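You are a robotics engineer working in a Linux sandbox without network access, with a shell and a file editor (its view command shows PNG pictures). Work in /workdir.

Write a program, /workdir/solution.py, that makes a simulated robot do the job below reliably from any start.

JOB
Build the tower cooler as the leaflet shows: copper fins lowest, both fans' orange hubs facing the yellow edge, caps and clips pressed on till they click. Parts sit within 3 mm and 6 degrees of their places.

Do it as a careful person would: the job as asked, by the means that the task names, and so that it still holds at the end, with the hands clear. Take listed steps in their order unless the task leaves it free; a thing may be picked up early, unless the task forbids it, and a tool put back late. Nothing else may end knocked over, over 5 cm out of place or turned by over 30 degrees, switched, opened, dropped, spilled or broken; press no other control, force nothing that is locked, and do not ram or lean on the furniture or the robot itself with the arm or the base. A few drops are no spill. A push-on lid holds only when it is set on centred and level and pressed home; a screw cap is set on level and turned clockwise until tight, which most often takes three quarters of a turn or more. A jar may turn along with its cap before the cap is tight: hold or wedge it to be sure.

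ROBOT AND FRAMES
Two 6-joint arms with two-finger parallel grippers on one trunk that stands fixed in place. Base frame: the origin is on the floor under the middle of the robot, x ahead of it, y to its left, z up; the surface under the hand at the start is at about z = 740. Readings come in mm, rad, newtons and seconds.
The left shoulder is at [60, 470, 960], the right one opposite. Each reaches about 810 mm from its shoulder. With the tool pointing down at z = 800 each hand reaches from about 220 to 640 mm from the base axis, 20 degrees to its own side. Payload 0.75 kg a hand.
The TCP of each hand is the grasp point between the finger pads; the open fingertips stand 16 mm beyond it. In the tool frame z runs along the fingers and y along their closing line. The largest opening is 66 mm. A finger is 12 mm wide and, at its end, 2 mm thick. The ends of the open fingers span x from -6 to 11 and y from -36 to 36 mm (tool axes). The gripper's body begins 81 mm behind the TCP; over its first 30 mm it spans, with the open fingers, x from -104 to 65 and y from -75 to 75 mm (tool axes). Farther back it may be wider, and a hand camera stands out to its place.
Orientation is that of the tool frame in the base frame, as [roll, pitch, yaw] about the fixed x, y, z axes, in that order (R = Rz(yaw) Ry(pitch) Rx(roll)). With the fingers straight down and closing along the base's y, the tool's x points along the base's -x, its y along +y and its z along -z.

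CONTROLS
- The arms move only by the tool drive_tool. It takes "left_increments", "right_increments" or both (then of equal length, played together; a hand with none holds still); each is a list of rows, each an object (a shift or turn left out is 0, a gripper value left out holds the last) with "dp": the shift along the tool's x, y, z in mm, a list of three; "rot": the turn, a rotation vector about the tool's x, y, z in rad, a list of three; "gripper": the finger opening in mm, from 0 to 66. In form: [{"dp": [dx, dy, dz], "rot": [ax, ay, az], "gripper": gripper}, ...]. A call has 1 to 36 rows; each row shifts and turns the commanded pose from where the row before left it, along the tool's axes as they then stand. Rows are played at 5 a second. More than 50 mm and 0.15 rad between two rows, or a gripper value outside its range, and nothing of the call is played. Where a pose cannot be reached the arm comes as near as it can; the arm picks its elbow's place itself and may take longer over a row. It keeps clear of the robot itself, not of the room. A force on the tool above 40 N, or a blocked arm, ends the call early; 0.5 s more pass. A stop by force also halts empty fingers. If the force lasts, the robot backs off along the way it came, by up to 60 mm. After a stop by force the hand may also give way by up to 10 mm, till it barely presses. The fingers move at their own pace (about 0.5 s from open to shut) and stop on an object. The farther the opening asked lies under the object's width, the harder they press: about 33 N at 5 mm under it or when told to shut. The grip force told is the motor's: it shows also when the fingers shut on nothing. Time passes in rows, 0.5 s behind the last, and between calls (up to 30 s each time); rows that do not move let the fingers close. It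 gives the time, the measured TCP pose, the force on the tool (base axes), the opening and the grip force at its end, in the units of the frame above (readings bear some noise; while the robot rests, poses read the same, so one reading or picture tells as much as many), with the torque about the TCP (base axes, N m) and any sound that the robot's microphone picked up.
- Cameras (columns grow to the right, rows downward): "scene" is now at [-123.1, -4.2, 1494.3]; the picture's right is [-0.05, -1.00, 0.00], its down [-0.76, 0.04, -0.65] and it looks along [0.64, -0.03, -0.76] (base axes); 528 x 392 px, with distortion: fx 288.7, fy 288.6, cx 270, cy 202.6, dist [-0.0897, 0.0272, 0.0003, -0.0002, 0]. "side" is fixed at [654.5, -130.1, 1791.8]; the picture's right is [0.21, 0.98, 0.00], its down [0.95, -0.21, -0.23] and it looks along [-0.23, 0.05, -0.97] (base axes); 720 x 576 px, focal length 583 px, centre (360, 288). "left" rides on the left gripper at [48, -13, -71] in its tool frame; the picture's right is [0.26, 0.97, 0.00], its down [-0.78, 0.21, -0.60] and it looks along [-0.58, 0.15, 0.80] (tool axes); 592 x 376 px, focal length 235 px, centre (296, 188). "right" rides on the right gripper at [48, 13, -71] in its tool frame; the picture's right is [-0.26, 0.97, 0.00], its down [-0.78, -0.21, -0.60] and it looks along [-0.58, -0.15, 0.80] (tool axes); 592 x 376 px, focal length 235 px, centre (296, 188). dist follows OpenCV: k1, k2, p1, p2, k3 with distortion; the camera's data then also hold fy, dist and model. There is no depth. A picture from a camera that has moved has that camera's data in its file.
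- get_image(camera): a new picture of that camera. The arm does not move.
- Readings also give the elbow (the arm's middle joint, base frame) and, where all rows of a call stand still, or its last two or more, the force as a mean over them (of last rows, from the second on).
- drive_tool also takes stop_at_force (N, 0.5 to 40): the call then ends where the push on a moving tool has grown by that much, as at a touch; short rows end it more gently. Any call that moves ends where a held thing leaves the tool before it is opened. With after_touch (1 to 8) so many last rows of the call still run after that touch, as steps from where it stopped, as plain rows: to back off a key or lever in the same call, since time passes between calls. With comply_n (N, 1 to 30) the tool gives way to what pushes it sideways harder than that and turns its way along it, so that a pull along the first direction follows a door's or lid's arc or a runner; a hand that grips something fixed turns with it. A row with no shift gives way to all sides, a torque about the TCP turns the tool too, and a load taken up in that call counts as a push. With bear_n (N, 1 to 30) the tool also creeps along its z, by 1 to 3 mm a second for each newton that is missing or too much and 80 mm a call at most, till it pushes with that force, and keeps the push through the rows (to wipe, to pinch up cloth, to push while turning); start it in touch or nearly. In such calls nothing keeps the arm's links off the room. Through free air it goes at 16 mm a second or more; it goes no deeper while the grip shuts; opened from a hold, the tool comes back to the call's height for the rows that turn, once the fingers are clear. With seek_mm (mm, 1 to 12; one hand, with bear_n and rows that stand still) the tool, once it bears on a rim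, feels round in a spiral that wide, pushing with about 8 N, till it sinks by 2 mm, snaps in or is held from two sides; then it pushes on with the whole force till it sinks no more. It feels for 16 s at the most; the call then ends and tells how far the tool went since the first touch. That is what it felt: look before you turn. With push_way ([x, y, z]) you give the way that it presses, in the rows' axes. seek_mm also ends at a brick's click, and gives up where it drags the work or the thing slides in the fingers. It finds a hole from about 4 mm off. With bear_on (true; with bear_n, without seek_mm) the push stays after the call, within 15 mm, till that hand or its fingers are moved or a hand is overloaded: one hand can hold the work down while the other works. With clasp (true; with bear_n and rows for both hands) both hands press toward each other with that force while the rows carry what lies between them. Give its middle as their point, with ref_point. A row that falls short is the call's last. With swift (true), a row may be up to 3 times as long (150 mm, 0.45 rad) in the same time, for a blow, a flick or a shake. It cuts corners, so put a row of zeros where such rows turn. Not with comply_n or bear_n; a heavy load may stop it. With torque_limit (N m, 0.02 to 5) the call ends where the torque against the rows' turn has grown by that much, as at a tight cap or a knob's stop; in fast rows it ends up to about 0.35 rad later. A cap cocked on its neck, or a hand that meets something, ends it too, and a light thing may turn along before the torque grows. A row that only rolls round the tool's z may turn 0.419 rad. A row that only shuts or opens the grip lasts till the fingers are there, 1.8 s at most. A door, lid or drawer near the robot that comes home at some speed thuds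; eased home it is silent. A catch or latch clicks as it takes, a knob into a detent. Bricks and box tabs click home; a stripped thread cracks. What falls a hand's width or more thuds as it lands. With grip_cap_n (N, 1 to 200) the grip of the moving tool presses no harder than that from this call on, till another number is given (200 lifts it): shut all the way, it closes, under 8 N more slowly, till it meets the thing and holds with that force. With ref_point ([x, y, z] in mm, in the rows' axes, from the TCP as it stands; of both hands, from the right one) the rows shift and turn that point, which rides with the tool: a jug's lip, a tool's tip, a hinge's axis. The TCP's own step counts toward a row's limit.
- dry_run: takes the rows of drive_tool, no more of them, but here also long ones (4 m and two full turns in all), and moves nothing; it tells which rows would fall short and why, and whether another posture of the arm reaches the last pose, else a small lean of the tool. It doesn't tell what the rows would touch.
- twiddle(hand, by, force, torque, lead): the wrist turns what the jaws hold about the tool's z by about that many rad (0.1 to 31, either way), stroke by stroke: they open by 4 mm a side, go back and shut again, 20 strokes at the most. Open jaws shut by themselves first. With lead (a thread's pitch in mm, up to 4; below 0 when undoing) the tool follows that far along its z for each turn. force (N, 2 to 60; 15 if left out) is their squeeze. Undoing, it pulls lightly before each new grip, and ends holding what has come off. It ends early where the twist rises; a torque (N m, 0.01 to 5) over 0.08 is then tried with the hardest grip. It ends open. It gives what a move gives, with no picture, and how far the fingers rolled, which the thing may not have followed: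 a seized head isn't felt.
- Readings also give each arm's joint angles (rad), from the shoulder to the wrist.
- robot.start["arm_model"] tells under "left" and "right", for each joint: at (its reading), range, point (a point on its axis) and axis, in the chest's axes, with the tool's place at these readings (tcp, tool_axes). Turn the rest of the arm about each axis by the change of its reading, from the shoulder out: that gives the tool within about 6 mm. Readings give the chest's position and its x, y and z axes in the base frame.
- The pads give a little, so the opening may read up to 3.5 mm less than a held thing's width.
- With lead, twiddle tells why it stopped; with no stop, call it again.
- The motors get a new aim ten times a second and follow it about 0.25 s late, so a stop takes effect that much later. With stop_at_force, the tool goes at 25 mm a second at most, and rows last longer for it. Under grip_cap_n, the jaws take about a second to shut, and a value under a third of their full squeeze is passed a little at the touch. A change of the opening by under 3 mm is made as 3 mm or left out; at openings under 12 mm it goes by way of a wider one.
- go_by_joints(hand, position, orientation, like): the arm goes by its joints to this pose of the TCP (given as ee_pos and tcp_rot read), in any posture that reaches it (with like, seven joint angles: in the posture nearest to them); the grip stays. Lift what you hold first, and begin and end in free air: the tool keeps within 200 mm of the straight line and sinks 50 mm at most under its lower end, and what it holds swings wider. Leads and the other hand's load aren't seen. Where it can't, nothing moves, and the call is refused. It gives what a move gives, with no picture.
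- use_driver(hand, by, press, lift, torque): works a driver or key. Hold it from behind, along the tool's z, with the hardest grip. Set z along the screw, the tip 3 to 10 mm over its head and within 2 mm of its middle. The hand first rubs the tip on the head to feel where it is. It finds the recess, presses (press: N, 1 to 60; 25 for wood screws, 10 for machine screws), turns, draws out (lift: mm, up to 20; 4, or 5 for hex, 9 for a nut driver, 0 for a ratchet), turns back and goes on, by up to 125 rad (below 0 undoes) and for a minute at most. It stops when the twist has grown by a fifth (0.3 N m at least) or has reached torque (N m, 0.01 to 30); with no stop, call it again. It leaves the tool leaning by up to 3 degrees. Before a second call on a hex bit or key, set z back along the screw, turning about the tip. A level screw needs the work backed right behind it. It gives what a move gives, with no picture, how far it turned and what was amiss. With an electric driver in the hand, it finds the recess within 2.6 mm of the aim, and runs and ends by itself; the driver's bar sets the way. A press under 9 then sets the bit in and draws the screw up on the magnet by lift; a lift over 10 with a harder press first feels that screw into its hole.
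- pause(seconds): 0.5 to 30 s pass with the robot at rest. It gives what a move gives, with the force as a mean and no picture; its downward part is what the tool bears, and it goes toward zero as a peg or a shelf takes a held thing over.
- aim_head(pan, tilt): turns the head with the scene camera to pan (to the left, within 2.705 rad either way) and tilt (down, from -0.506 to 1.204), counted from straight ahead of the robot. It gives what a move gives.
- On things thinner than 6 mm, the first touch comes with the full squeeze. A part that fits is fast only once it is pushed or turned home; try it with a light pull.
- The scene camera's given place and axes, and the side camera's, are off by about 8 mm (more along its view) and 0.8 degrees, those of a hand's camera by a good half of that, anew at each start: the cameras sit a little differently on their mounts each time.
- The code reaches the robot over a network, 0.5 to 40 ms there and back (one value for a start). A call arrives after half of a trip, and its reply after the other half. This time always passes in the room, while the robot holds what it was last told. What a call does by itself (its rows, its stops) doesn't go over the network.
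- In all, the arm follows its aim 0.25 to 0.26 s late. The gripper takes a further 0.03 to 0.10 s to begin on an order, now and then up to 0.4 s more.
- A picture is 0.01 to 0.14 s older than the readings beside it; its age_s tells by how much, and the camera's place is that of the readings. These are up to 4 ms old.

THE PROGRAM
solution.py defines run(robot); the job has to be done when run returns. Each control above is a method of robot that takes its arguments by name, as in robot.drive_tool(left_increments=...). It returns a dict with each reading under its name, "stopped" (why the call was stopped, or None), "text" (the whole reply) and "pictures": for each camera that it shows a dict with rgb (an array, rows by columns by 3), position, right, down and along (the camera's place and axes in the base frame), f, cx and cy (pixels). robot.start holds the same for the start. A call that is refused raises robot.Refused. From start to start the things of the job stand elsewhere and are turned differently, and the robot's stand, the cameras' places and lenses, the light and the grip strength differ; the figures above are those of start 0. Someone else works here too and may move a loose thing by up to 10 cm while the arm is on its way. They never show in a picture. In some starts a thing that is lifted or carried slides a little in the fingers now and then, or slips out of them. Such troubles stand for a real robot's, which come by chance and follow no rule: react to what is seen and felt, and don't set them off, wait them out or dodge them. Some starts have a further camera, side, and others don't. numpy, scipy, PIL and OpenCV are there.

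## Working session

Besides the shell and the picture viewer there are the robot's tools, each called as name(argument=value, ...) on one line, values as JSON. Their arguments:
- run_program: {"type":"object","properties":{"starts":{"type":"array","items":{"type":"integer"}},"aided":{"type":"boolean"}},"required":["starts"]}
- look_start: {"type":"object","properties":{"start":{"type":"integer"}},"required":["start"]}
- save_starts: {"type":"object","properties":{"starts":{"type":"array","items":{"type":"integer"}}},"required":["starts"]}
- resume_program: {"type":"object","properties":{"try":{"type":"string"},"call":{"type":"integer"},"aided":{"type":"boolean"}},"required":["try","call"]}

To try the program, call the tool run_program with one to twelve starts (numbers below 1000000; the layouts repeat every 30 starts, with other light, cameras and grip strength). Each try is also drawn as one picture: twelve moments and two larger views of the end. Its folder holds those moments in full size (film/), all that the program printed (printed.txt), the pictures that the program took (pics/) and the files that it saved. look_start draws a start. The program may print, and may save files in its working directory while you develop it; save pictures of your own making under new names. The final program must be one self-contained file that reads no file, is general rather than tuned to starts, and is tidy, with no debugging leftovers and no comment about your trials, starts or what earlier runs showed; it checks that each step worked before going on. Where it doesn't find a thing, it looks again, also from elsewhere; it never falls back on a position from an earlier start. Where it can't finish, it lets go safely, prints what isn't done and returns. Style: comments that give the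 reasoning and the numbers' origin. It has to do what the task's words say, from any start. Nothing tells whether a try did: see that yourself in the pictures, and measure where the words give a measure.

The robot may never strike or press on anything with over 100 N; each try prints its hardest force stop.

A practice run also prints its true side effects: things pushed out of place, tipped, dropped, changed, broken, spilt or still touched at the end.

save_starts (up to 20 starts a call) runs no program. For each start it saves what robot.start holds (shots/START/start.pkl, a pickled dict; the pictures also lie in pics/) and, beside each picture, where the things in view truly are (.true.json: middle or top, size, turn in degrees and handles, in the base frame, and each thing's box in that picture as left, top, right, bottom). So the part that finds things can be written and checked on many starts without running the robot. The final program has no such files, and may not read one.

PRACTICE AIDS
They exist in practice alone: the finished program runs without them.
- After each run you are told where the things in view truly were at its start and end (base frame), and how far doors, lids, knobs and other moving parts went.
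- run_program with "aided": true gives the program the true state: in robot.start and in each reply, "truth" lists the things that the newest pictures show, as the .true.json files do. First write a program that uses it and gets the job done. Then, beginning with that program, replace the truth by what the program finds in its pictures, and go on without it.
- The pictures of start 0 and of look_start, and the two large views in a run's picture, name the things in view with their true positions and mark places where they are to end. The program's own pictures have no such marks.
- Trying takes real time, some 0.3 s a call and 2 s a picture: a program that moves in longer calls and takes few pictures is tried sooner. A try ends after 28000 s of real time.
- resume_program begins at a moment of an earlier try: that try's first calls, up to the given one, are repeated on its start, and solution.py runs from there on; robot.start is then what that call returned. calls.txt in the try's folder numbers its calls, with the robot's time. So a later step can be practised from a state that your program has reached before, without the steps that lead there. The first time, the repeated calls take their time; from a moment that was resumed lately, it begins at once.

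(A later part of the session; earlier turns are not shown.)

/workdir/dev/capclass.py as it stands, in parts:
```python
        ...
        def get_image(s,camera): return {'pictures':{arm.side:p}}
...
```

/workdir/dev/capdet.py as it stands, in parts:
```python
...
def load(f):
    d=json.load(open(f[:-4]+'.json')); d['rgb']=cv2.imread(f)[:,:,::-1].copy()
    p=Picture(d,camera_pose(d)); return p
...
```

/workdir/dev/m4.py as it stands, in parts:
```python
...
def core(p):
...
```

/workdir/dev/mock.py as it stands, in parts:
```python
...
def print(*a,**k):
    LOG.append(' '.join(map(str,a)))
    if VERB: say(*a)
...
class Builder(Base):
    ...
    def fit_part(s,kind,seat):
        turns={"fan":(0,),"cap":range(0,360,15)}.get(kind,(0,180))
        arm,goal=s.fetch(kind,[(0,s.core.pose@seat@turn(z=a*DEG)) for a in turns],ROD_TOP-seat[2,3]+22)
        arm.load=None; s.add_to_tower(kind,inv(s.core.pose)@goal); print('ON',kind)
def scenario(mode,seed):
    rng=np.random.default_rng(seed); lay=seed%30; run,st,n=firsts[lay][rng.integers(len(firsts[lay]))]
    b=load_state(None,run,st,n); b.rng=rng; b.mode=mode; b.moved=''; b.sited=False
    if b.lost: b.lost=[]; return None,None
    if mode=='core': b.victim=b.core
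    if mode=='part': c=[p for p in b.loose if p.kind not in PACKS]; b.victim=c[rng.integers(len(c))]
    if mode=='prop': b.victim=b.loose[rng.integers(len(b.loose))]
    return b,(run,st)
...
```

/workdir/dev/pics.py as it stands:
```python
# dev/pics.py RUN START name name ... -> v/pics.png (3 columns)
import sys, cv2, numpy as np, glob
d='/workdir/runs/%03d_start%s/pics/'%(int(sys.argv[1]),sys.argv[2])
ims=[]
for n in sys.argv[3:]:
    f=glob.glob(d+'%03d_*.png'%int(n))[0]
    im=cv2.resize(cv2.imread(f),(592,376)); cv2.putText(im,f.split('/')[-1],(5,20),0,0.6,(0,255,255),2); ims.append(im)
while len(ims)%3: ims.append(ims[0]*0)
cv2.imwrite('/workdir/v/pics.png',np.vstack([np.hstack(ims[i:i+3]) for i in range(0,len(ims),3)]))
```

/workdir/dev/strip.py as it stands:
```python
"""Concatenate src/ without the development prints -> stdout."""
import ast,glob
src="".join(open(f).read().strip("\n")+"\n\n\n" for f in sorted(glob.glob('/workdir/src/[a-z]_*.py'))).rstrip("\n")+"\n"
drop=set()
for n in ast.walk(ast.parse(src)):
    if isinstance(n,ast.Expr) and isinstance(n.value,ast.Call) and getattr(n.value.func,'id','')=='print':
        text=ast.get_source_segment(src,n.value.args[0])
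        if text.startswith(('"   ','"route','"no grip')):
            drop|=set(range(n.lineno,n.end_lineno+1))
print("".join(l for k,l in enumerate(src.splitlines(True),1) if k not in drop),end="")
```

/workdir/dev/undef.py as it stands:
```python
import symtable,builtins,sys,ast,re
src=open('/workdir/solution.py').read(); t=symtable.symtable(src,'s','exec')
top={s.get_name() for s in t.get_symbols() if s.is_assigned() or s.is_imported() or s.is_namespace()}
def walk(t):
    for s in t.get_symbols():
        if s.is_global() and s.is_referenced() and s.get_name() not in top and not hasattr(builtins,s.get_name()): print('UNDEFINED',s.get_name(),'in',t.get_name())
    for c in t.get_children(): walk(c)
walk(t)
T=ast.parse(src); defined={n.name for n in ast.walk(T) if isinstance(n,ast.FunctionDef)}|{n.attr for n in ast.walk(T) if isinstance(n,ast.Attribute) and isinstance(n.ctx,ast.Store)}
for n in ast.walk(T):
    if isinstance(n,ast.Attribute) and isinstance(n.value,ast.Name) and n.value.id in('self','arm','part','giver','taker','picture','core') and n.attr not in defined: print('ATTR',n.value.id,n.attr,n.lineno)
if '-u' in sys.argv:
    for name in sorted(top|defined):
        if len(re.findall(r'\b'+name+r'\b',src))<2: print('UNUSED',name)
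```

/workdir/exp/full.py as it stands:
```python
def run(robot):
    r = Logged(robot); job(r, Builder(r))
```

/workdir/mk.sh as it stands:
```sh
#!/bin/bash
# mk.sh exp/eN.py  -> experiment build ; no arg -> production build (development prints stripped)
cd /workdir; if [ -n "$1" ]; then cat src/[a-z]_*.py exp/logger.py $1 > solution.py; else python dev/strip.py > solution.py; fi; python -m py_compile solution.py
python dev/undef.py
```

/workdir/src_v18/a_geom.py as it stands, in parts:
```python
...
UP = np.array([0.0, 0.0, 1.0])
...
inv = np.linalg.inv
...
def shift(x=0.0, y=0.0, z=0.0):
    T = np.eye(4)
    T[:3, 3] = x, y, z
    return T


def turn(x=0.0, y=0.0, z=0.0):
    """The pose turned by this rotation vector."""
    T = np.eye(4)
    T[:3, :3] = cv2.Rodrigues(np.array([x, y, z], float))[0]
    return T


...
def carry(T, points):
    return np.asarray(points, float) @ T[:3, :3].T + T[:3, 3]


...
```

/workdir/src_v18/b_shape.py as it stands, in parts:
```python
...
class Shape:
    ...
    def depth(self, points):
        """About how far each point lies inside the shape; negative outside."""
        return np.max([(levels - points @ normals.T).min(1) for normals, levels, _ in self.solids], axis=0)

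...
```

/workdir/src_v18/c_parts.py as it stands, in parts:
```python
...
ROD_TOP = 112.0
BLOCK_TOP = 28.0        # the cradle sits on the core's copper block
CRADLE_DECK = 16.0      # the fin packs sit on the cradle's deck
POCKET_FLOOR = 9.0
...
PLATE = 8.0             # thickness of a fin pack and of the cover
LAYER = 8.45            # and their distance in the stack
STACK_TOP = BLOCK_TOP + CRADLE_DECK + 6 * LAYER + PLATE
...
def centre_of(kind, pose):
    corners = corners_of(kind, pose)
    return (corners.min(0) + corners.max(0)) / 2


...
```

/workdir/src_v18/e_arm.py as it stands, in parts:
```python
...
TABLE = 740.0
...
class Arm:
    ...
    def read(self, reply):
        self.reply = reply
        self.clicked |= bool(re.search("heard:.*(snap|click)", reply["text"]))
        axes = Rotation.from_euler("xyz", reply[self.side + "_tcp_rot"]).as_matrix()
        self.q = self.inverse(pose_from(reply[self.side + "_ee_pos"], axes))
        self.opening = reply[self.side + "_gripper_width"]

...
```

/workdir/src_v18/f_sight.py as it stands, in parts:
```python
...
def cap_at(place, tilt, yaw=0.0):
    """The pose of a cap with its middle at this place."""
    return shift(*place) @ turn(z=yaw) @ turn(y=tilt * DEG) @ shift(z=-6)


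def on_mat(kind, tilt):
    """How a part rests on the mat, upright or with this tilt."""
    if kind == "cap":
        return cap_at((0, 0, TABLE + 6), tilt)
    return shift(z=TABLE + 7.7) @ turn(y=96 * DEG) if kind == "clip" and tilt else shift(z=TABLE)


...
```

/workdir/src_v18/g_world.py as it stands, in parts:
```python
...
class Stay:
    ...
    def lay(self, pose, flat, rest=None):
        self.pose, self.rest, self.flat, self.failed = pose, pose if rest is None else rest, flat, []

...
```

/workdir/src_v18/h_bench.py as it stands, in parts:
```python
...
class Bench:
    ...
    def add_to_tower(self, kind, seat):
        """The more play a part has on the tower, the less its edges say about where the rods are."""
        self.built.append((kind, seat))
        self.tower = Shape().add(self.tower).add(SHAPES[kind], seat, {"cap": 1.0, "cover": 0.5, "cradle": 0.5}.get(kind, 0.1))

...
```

View /workdir/v/a.png

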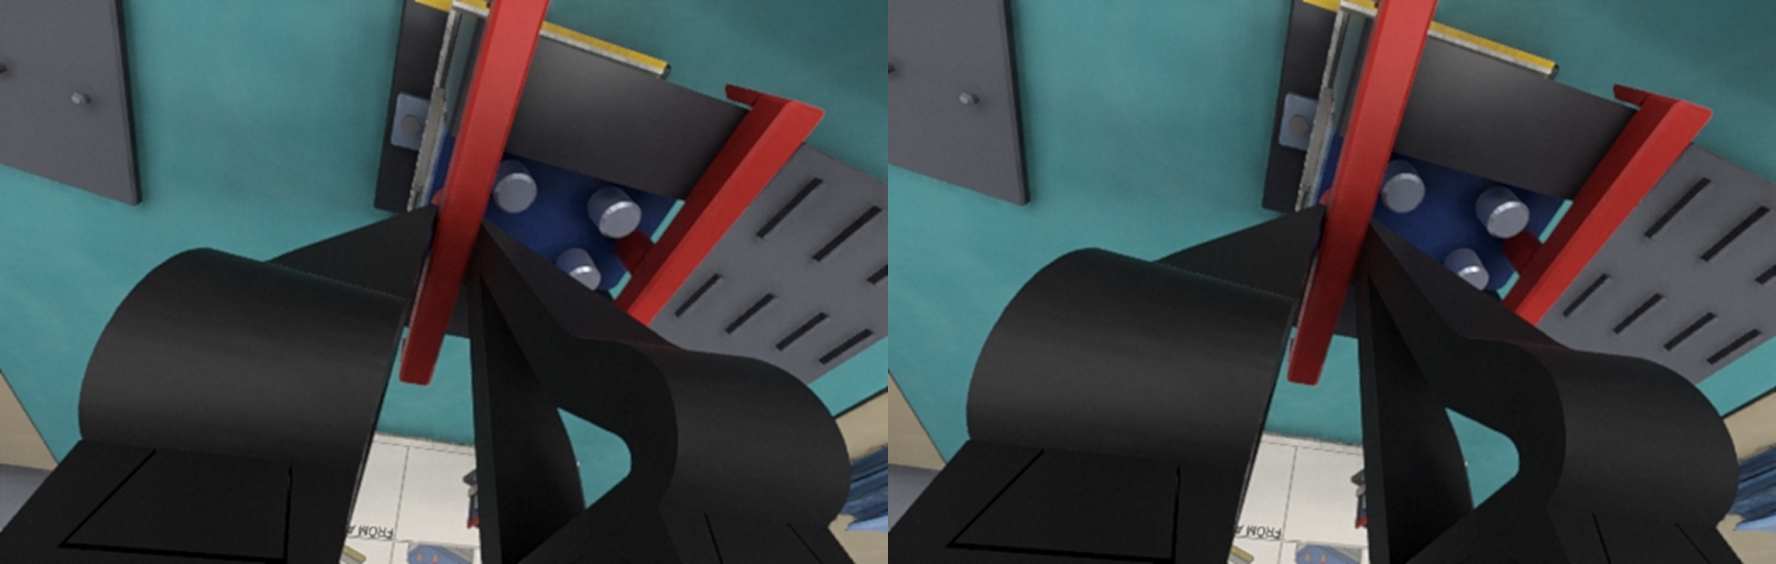

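```bash
cd /workdir && python - <<'EOF'
s=open('dev/mock.py').read()
s=s.replace('''        arm.load=None; s.add_to_tower(kind,inv(s.core.pose)@goal); print('ON',kind)''','''        if s.mode=='tower' and len(s.built)==s.when:
            s.when=-1; part=arm.load; arm.load=None; rng=s.rng; C=s.core.pose; top=BLOCK_TOP+CRADLE_DECK+LAYER*(len(s.built)-2)+PLATE
            for _ in range(500):
                if kind=='cap':
                    tilt=rng.choice([0,90,90,180]); where=rng.choice(['cover','cover','pocket','base'])
                    xy,z={'cover':((rng.uniform(-38,38),rng.uniform(-17,17)),STACK_TOP),'pocket':((rng.uniform(-33,33),rng.choice([-1,1])*rng.uniform(29,41)),BLOCK_TOP+POCKET_FLOOR),'base':((rng.choice([-1,1])*rng.uniform(52,60),rng.choice([-1,1])*rng.uniform(20,48)),12)}[where]
                    P=C@shift(*xy,z-TABLE)@cap_at((0,0,TABLE+6),tilt,rng.uniform(0,7))
                    if s.tower.depth(carry(inv(C),centre_of('cap',P)[None]+UP*3))[0]>-5.5: continue
                elif kind=='clip':
                    tilt=rng.choice([0,90,90,90]); where='top'
                    P=C@shift(seat[0,3]*rng.uniform(0.3,1),rng.uniform(-5,5),117-TABLE)@turn(z=rng.normal(0,.25)+rng.choice([0,np.pi]))@shift(*-centre_of('clip',on_mat('clip',tilt))[:2])@on_mat('clip',tilt)
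                else:
                    tilt=0; where='rods'; P=C@shift(*rng.normal(0,6,2),ROD_TOP)@turn(z=rng.normal(0,.2))@turn(x=rng.normal(0,.08))
                break
            part.lay(P,False); s.loose.append(part); s.moved='%s %s tilt %d'%(kind,where,tilt); print('MOVED',s.moved,inv(C)@P[:,3]); return
        arm.load=None; s.add_to_tower(kind,inv(s.core.pose)@goal); print('ON',kind)''')
s=s.replace('''    if mode=='core': b.victim=b.core''','''    if mode=='tower': b.when=rng.choice([0,2,6,7,8,9,10,11,8,11,14,15,14,15])
    if mode=='core': b.victim=b.core''')
open('dev/mock.py','w').write(s)
EOF
grep -n "def core_shape\|CORE\b\|\"core\":" src/c_parts.py | head -5 | cut -c1-220; (timeout 560 python dev/mock.py tower 0 22 > /tmp/m1.txt 2>&1 &) ; timeout 560 python dev/mock.py tower 100 22 > /tmp/m2.txt 2>&1; sleep 5; cat /tmp/m1.txt /tmp/m2.txt | cut -c1-200
```

```text
28:def core_shape():
82:SHAPES = {"core": core_shape(), "cradle": cradle_shape(), "copper": plate_shape(2.3), "aluminium": plate_shape(2.3),
tower 0 (65, 90) clip top tilt 90 site 390,-43 acts 21 pushes 0 t9 ok 
tower 1 (66, 91) cap pocket tilt 90 site 355,-18 acts 32 pushes 0 t18 ok 
tower 2 (70, 122) cover rods tilt 0 site 355,-21 acts 29 pushes 1 t19 ok 
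tower 3 (70, 153) copper rods tilt 0 site 346,0 acts 29 pushes 0 t16 ok 
tower 4 (69, 124) clip top tilt 90 site 336,-8 acts 27 pushes 0 t12 ok 
tower 5 (66, 95) cap cover tilt 180 site 328,14 acts 26 pushes 0 t14 ok 
tower 6 (66, 96) cap cover tilt 90 site 350,10 acts 29 pushes 0 t18 ok 
tower 7 (69, 127) cap pocket tilt 0 site 338,-9 acts 28 pushes 0 t12 ok 
tower 8 (66, 98) cap pocket tilt 0 site 302,-32 acts 29 pushes 0 t14 ok 
tower 9 (66, 99) clip top tilt 90 site 332,2 acts 27 pushes 0 t13 ok 
tower 10 (70, 130) clip top tilt 90 site 345,-16 acts 27 pushes 0 t13 ok 
tower 11 (63, 71) copper rods tilt 0 site 352,8 acts 26 pushes 0 t14 ok 
tower 12 (66, 102) cover rods tilt 0 site 325,2 acts 28 pushes 0 t14 ok 
tower 13 (70, 133) clip top tilt 90 site 333,7 acts 26 pushes 0 t13 ok 
tower 14 (63, 74) clip top tilt 90 site 355,-34 acts 26 pushes 0 t11 ok 
tower 100 (70, 130) clip top tilt 90 site 345,-12 acts 29 pushes 0 t14 ok 
tower 101 (63, 71) clip top tilt 90 site 353,0 acts 26 pushes 0 t15 ok 
tower 102 (66, 102) aluminium rods tilt 0 site 345,10 acts 29 pushes 0 t15 ok 
tower 103 (68, 103) cap cover tilt 180 site 342,9 acts 28 pushes 0 t16 ok 
tower 104 (68, 104) clip top tilt 90 site 362,-38 acts 27 pushes 0 t12 ok 
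tower 105 (63, 75) cap cover tilt 0 site 348,5 acts 26 pushes 0 t12 ok 
tower 106 (68, 106) clip top tilt 90 site 330,-5 acts 21 pushes 0 t6 ok 
tower 107 (63, 77) cap pocket tilt 0 site 356,-4 acts 28 pushes 0 t18 ok 
tower 108 (63, 78) clip top tilt 0 site 342,6 acts 23 pushes 0 t10 ok 
tower 109 (68, 109) cap base tilt 0 site 306,-39 acts 18 pushes 0 t21 FAIL no cap can be found that lies fit for a grip {'the cap seems to lie where it cannot be taken.': 2}
tower 110 (68, 110) clip top tilt 90 site 354,12 acts 26 pushes 0 t10 ok 
tower 111 (68, 111) aluminium rods tilt 0 site 356,-4 acts 26 pushes 0 t18 ok 
tower 112 (65, 82) copper rods tilt 0 site 354,-11 acts 31 pushes 0 t18 ok 
tower 113 (65, 83) cradle rods tilt 0 site 348,-4 acts 28 pushes 0 t13 ok 
tower 114 (65, 84) clip top tilt 90 site 347,4 acts 26 pushes 0 t11 ok 
tower 115 (69, 115) cap pocket tilt 0 site 345,-6 acts 35 pushes 0 t27 ok 
tower 116 (65, 86) aluminium rods tilt 0 site 340,-5 acts 27 pushes 0 t12 ok 
tower 117 (65, 87) clip top tilt 90 site 347,-10 acts 29 pushes 0 t19 ok 
tower 118 (65, 88) clip top tilt 0 site 350,6 acts 26 pushes 0 t11 ok 
tower 119 (65, 89) clip top tilt 90 site 333,-5 acts 25 pushes 0 t11 ok 
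tower 120 (65, 90) cap cover tilt 90 site 382,-30 acts 24 pushes 0 t15 ok 
tower 121 (66, 91) cap cover tilt 90 site 349,-20 acts 31 pushes 0 t19 ok 
```

```bash
cd /workdir && cat > exp/peek.py <<'EOF'
def run(robot):
    r = robot.get_image(camera="scene")
    for t in r.get("truth", []):
        if t["name"] in ("cooler core", "cooler fan", "fan clip"):
            print({k: v for k, v in t.items() if k not in ("box",)})
EOF
cp exp/peek.py solution.py; ls runs/085_start344/pics/*.png | tail -42 | xargs -n1 basename | tr '\n' ' '
```

```text
642_right.png 650_right.png 653_right.png 655_right.png 657_right.png 671_right.png 673_right.png 675_right.png 677_right.png 679_right.png 682_right.png 684_right.png 690_right.png 693_right.png 699_right.png 701_right.png 703_right.png 709_right.png 711_right.png 758_right.png 764_left.png 767_right.png 769_right.png 775_right.png 777_right.png 779_left.png 781_left.png 791_left.png 794_left.png 812_right.png 814_right.png 820_right.png 822_right.png 828_right.png 831_left.png 834_left.png 841_left.png 843_left.png 845_right.png 847_right.png 857_right.png 859_right.png 
```

resume_program(try="085_start344", call=815, aided=true)

```text
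start 344: the program ran to its end; ended at 1192 s after 1 calls; force stops 0; side effects: none; picture: runs/091_start344/film.png
truly, at the start (base frame, mm): cooler core middle [479.0, -60.0, 796.0], turned -89.0 degrees; fan cradle middle [370.0, -244.0, 751.0], turned 29.0 degrees; copper fin pack middle [402.0, 97.0, 759.0], turned -101.0 degrees; copper fin pack middle [497.0, 188.0, 759.0], turned -101.0 degrees; aluminium fin pack middle [350.0, 218.0, 759.0], turned -101.0 degrees; aluminium fin pack middle [475.0, 83.0, 759.0], turned -101.0 degrees; aluminium fin pack middle [328.0, 112.0, 759.0], turned -101.0 degrees; aluminium fin pack middle [423.0, 203.0, 759.0], turned -101.0 degrees; top cover middle [313.0, -35.0, 744.0], turned 124.0 degrees; cooler fan middle [587.0, -104.0, 780.0], turned -104.0 degrees; cooler fan middle [522.0, -262.0, 780.0], turned -16.0 degrees; pipe cap middle [672.0, -418.0, 746.0], turned 54.0 degrees; pipe cap middle [545.0, -212.0, 746.0], turned -113.0 degrees; pipe cap middle [652.0, -472.0, 746.0], turned -84.0 degrees; pipe cap middle [587.0, -366.0, 746.0], turned 35.0 degrees; fan clip middle [365.0, -394.0, 752.0], turned 169.0 degrees
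truly, at the end (base frame, mm): cooler core middle [377.0, -28.0, 796.0], turned -92.0 degrees; fan cradle middle [377.0, -28.0, 779.0], turned 88.0 degrees; copper fin pack middle [377.0, -28.0, 788.0], turned -92.0 degrees; copper fin pack middle [377.0, -28.0, 797.0], turned -92.0 degrees; aluminium fin pack middle [377.0, -28.0, 830.0], turned -92.0 degrees; aluminium fin pack middle [377.0, -28.0, 814.0], turned -92.0 degrees; aluminium fin pack middle [377.0, -28.0, 805.0], turned -92.0 degrees; aluminium fin pack middle [377.0, -28.0, 822.0], turned -92.0 degrees; top cover middle [377.0, -28.0, 839.0], turned 88.0 degrees; cooler fan middle [412.0, -30.0, 817.0], turned 89.0 degrees; cooler fan middle [342.0, -27.0, 817.0], turned -91.0 degrees; pipe cap middle [389.0, -45.0, 850.0], turned 113.0 degrees; pipe cap middle [365.0, -45.0, 850.0], turned -112.0 degrees; pipe cap middle [390.0, -11.0, 850.0], turned -24.0 degrees; pipe cap middle [366.0, -11.0, 850.0], turned 79.0 degrees; fan clip middle [376.0, -62.0, 856.0], turned -91.0 degrees
{'name': 'cooler core', 'centre': [377.0, -28.0, 796.0], 'size': [130.0, 110.0, 112.0], 'yaw': -92.0, 'tilt': 0, 'foot_top_z': [740.0, 852.0]}
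{'name': 'cooler fan', 'centre': [412.0, -30.0, 817.0], 'size': [80.0, 25.0, 80.0], 'yaw': 89.0, 'tilt': 180, 'foot_top_z': [777.0, 857.0]}
{'name': 'cooler fan', 'centre': [342.0, -27.0, 817.0], 'size': [80.0, 25.0, 80.0], 'yaw': -91.0, 'tilt': 0, 'foot_top_z': [777.0, 857.0]}
{'name': 'fan clip', 'centre': [376.0, -62.0, 856.0], 'size': [12.0, 103.0, 24.0], 'yaw': -91.0, 'tilt': 0, 'foot_top_z': [844.0, 868.0]}
```

```bash
cd /workdir && python dev/pics.py 85 344 709 711 758 764 767 828
```

```text
(no output)
```

View /workdir/v/pics.png

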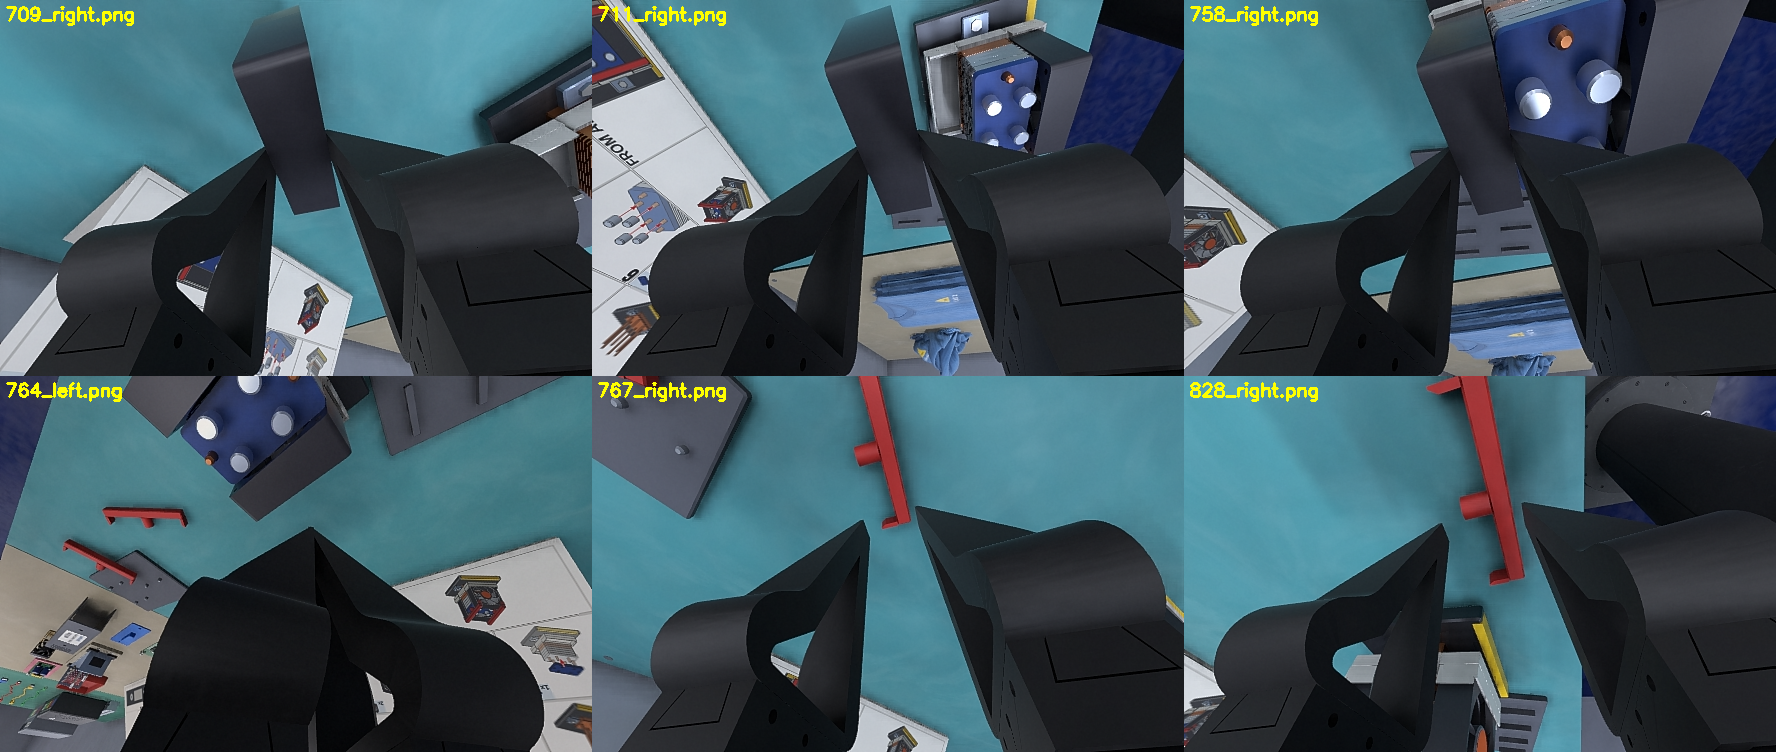

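```bash
cd /workdir && python dev/pics.py 85 344 673 675 677 679 682 684 693 699 701
```

```text
(no output)
```

View /workdir/v/pics.png

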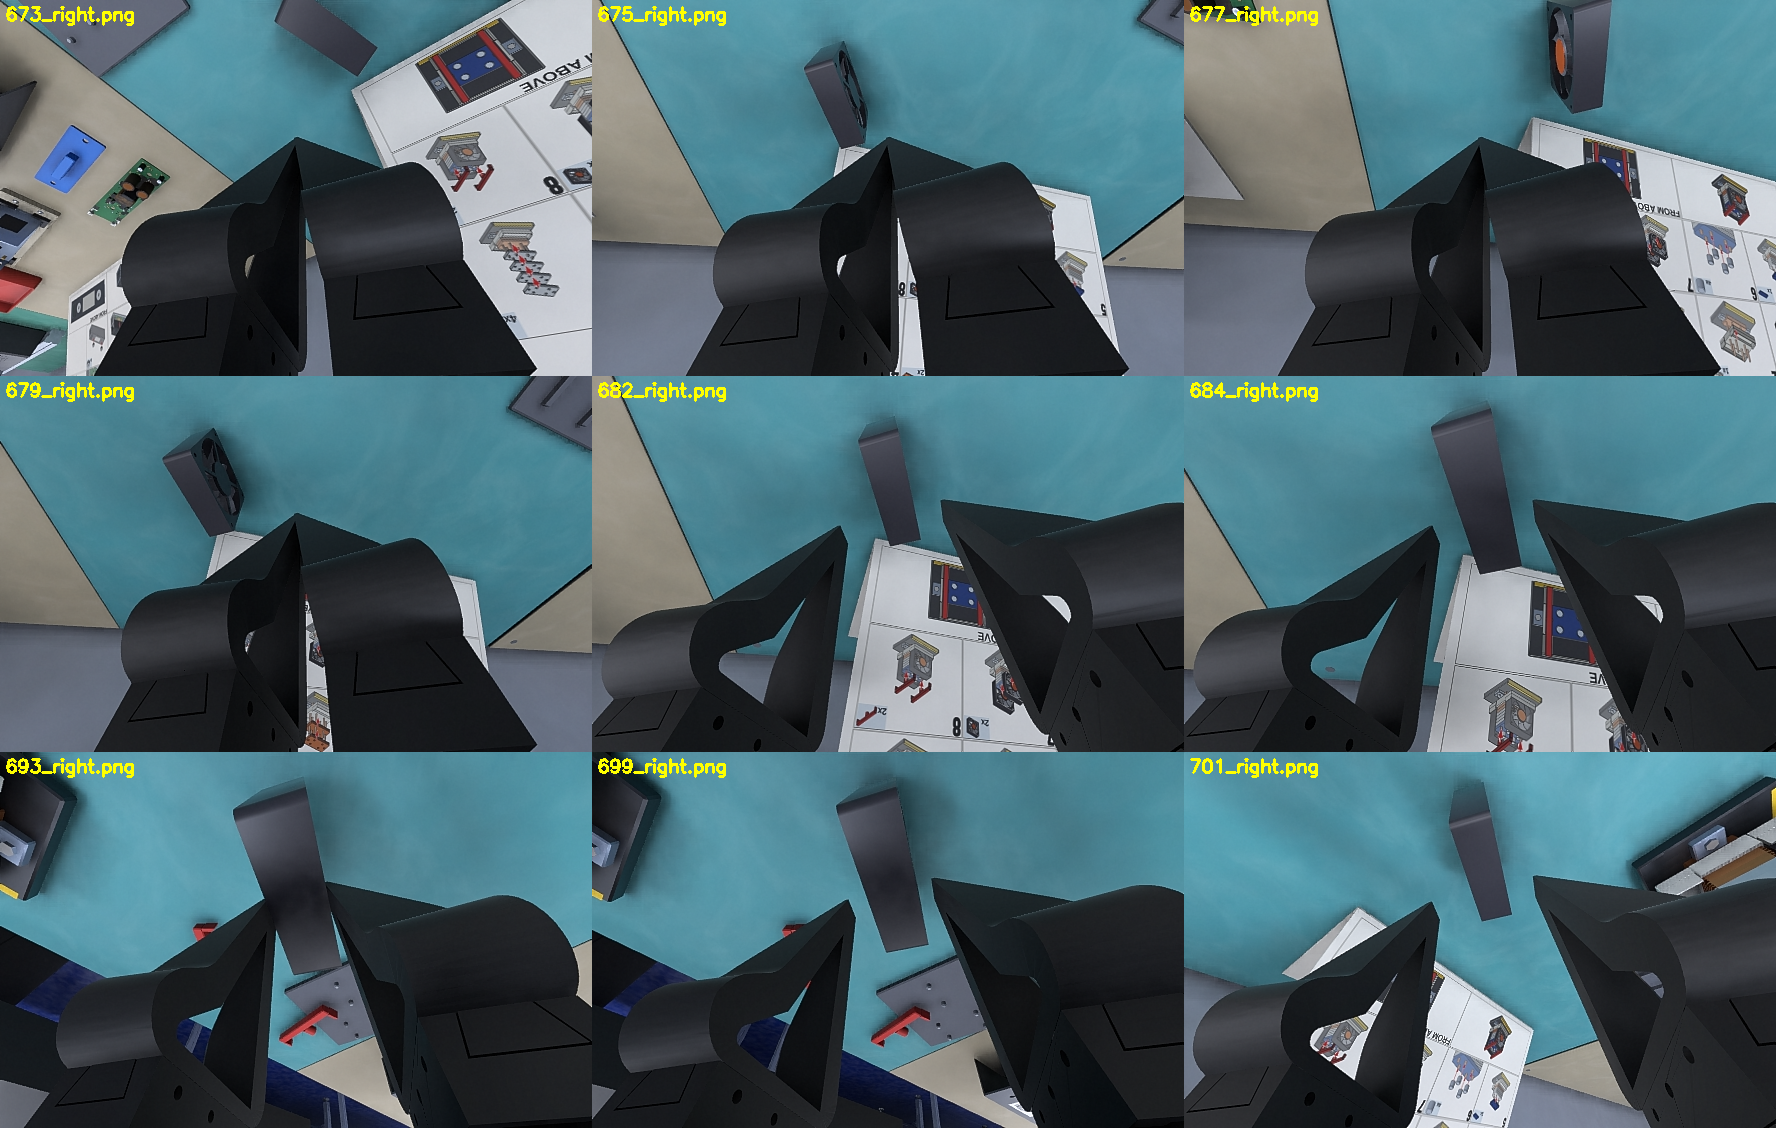

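```bash
cd /workdir && cat > dev/fandrop.py <<'EOF'
import sys,glob,pickle,numpy as np,os
from scipy.spatial.transform import Rotation
for d in sorted(glob.glob('/workdir/runs/0[4-9]*_start*')):
    f=d+'/debug.txt'
    if not os.path.exists(f) or not os.path.exists(d+'/log.pkl'): continue
    t=open(f).read()
    if 'roll up' not in t: continue
    L=pickle.load(open(d+'/log.pkl','rb')); last=None; seen=False; prev=None
    for e in L:
        o=e['out']
        if o.get('stopped') and 'left the tool' in o['stopped']:
            h='left' if 'left_increments' in e['kw'] else 'right'
            M=Rotation.from_euler('xyz',o[h+'_tcp_rot']).as_matrix(); last=(e['n'],np.degrees(np.arctan2(M[1,0],M[0,0])),o[h+'_ee_pos'][2]); seen=False
        for x in o.get('truth') or ():
            if x['name']=='cooler fan' and np.ptp(x['foot_top_z'])<32 and x['foot_top_z'][0]<750 and not seen and last and e['n']-last[0]<25:
                seen=True; print(d[14:],'drop',last[0],'z',last[2],'dyaw mod180 %.0f'%((x['yaw']-last[1]+90)%180-90))
EOF
timeout 500 python dev/fandrop.py | head -50
```

```text
069_start122 drop 80 z 951.5 dyaw mod180 -0
084_start442 drop 710 z 977.2 dyaw mod180 -62
```

```bash
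cd /workdir && cp -r src src_v19 && ./mk.sh exp/full.py
```

```text
(no output)
```

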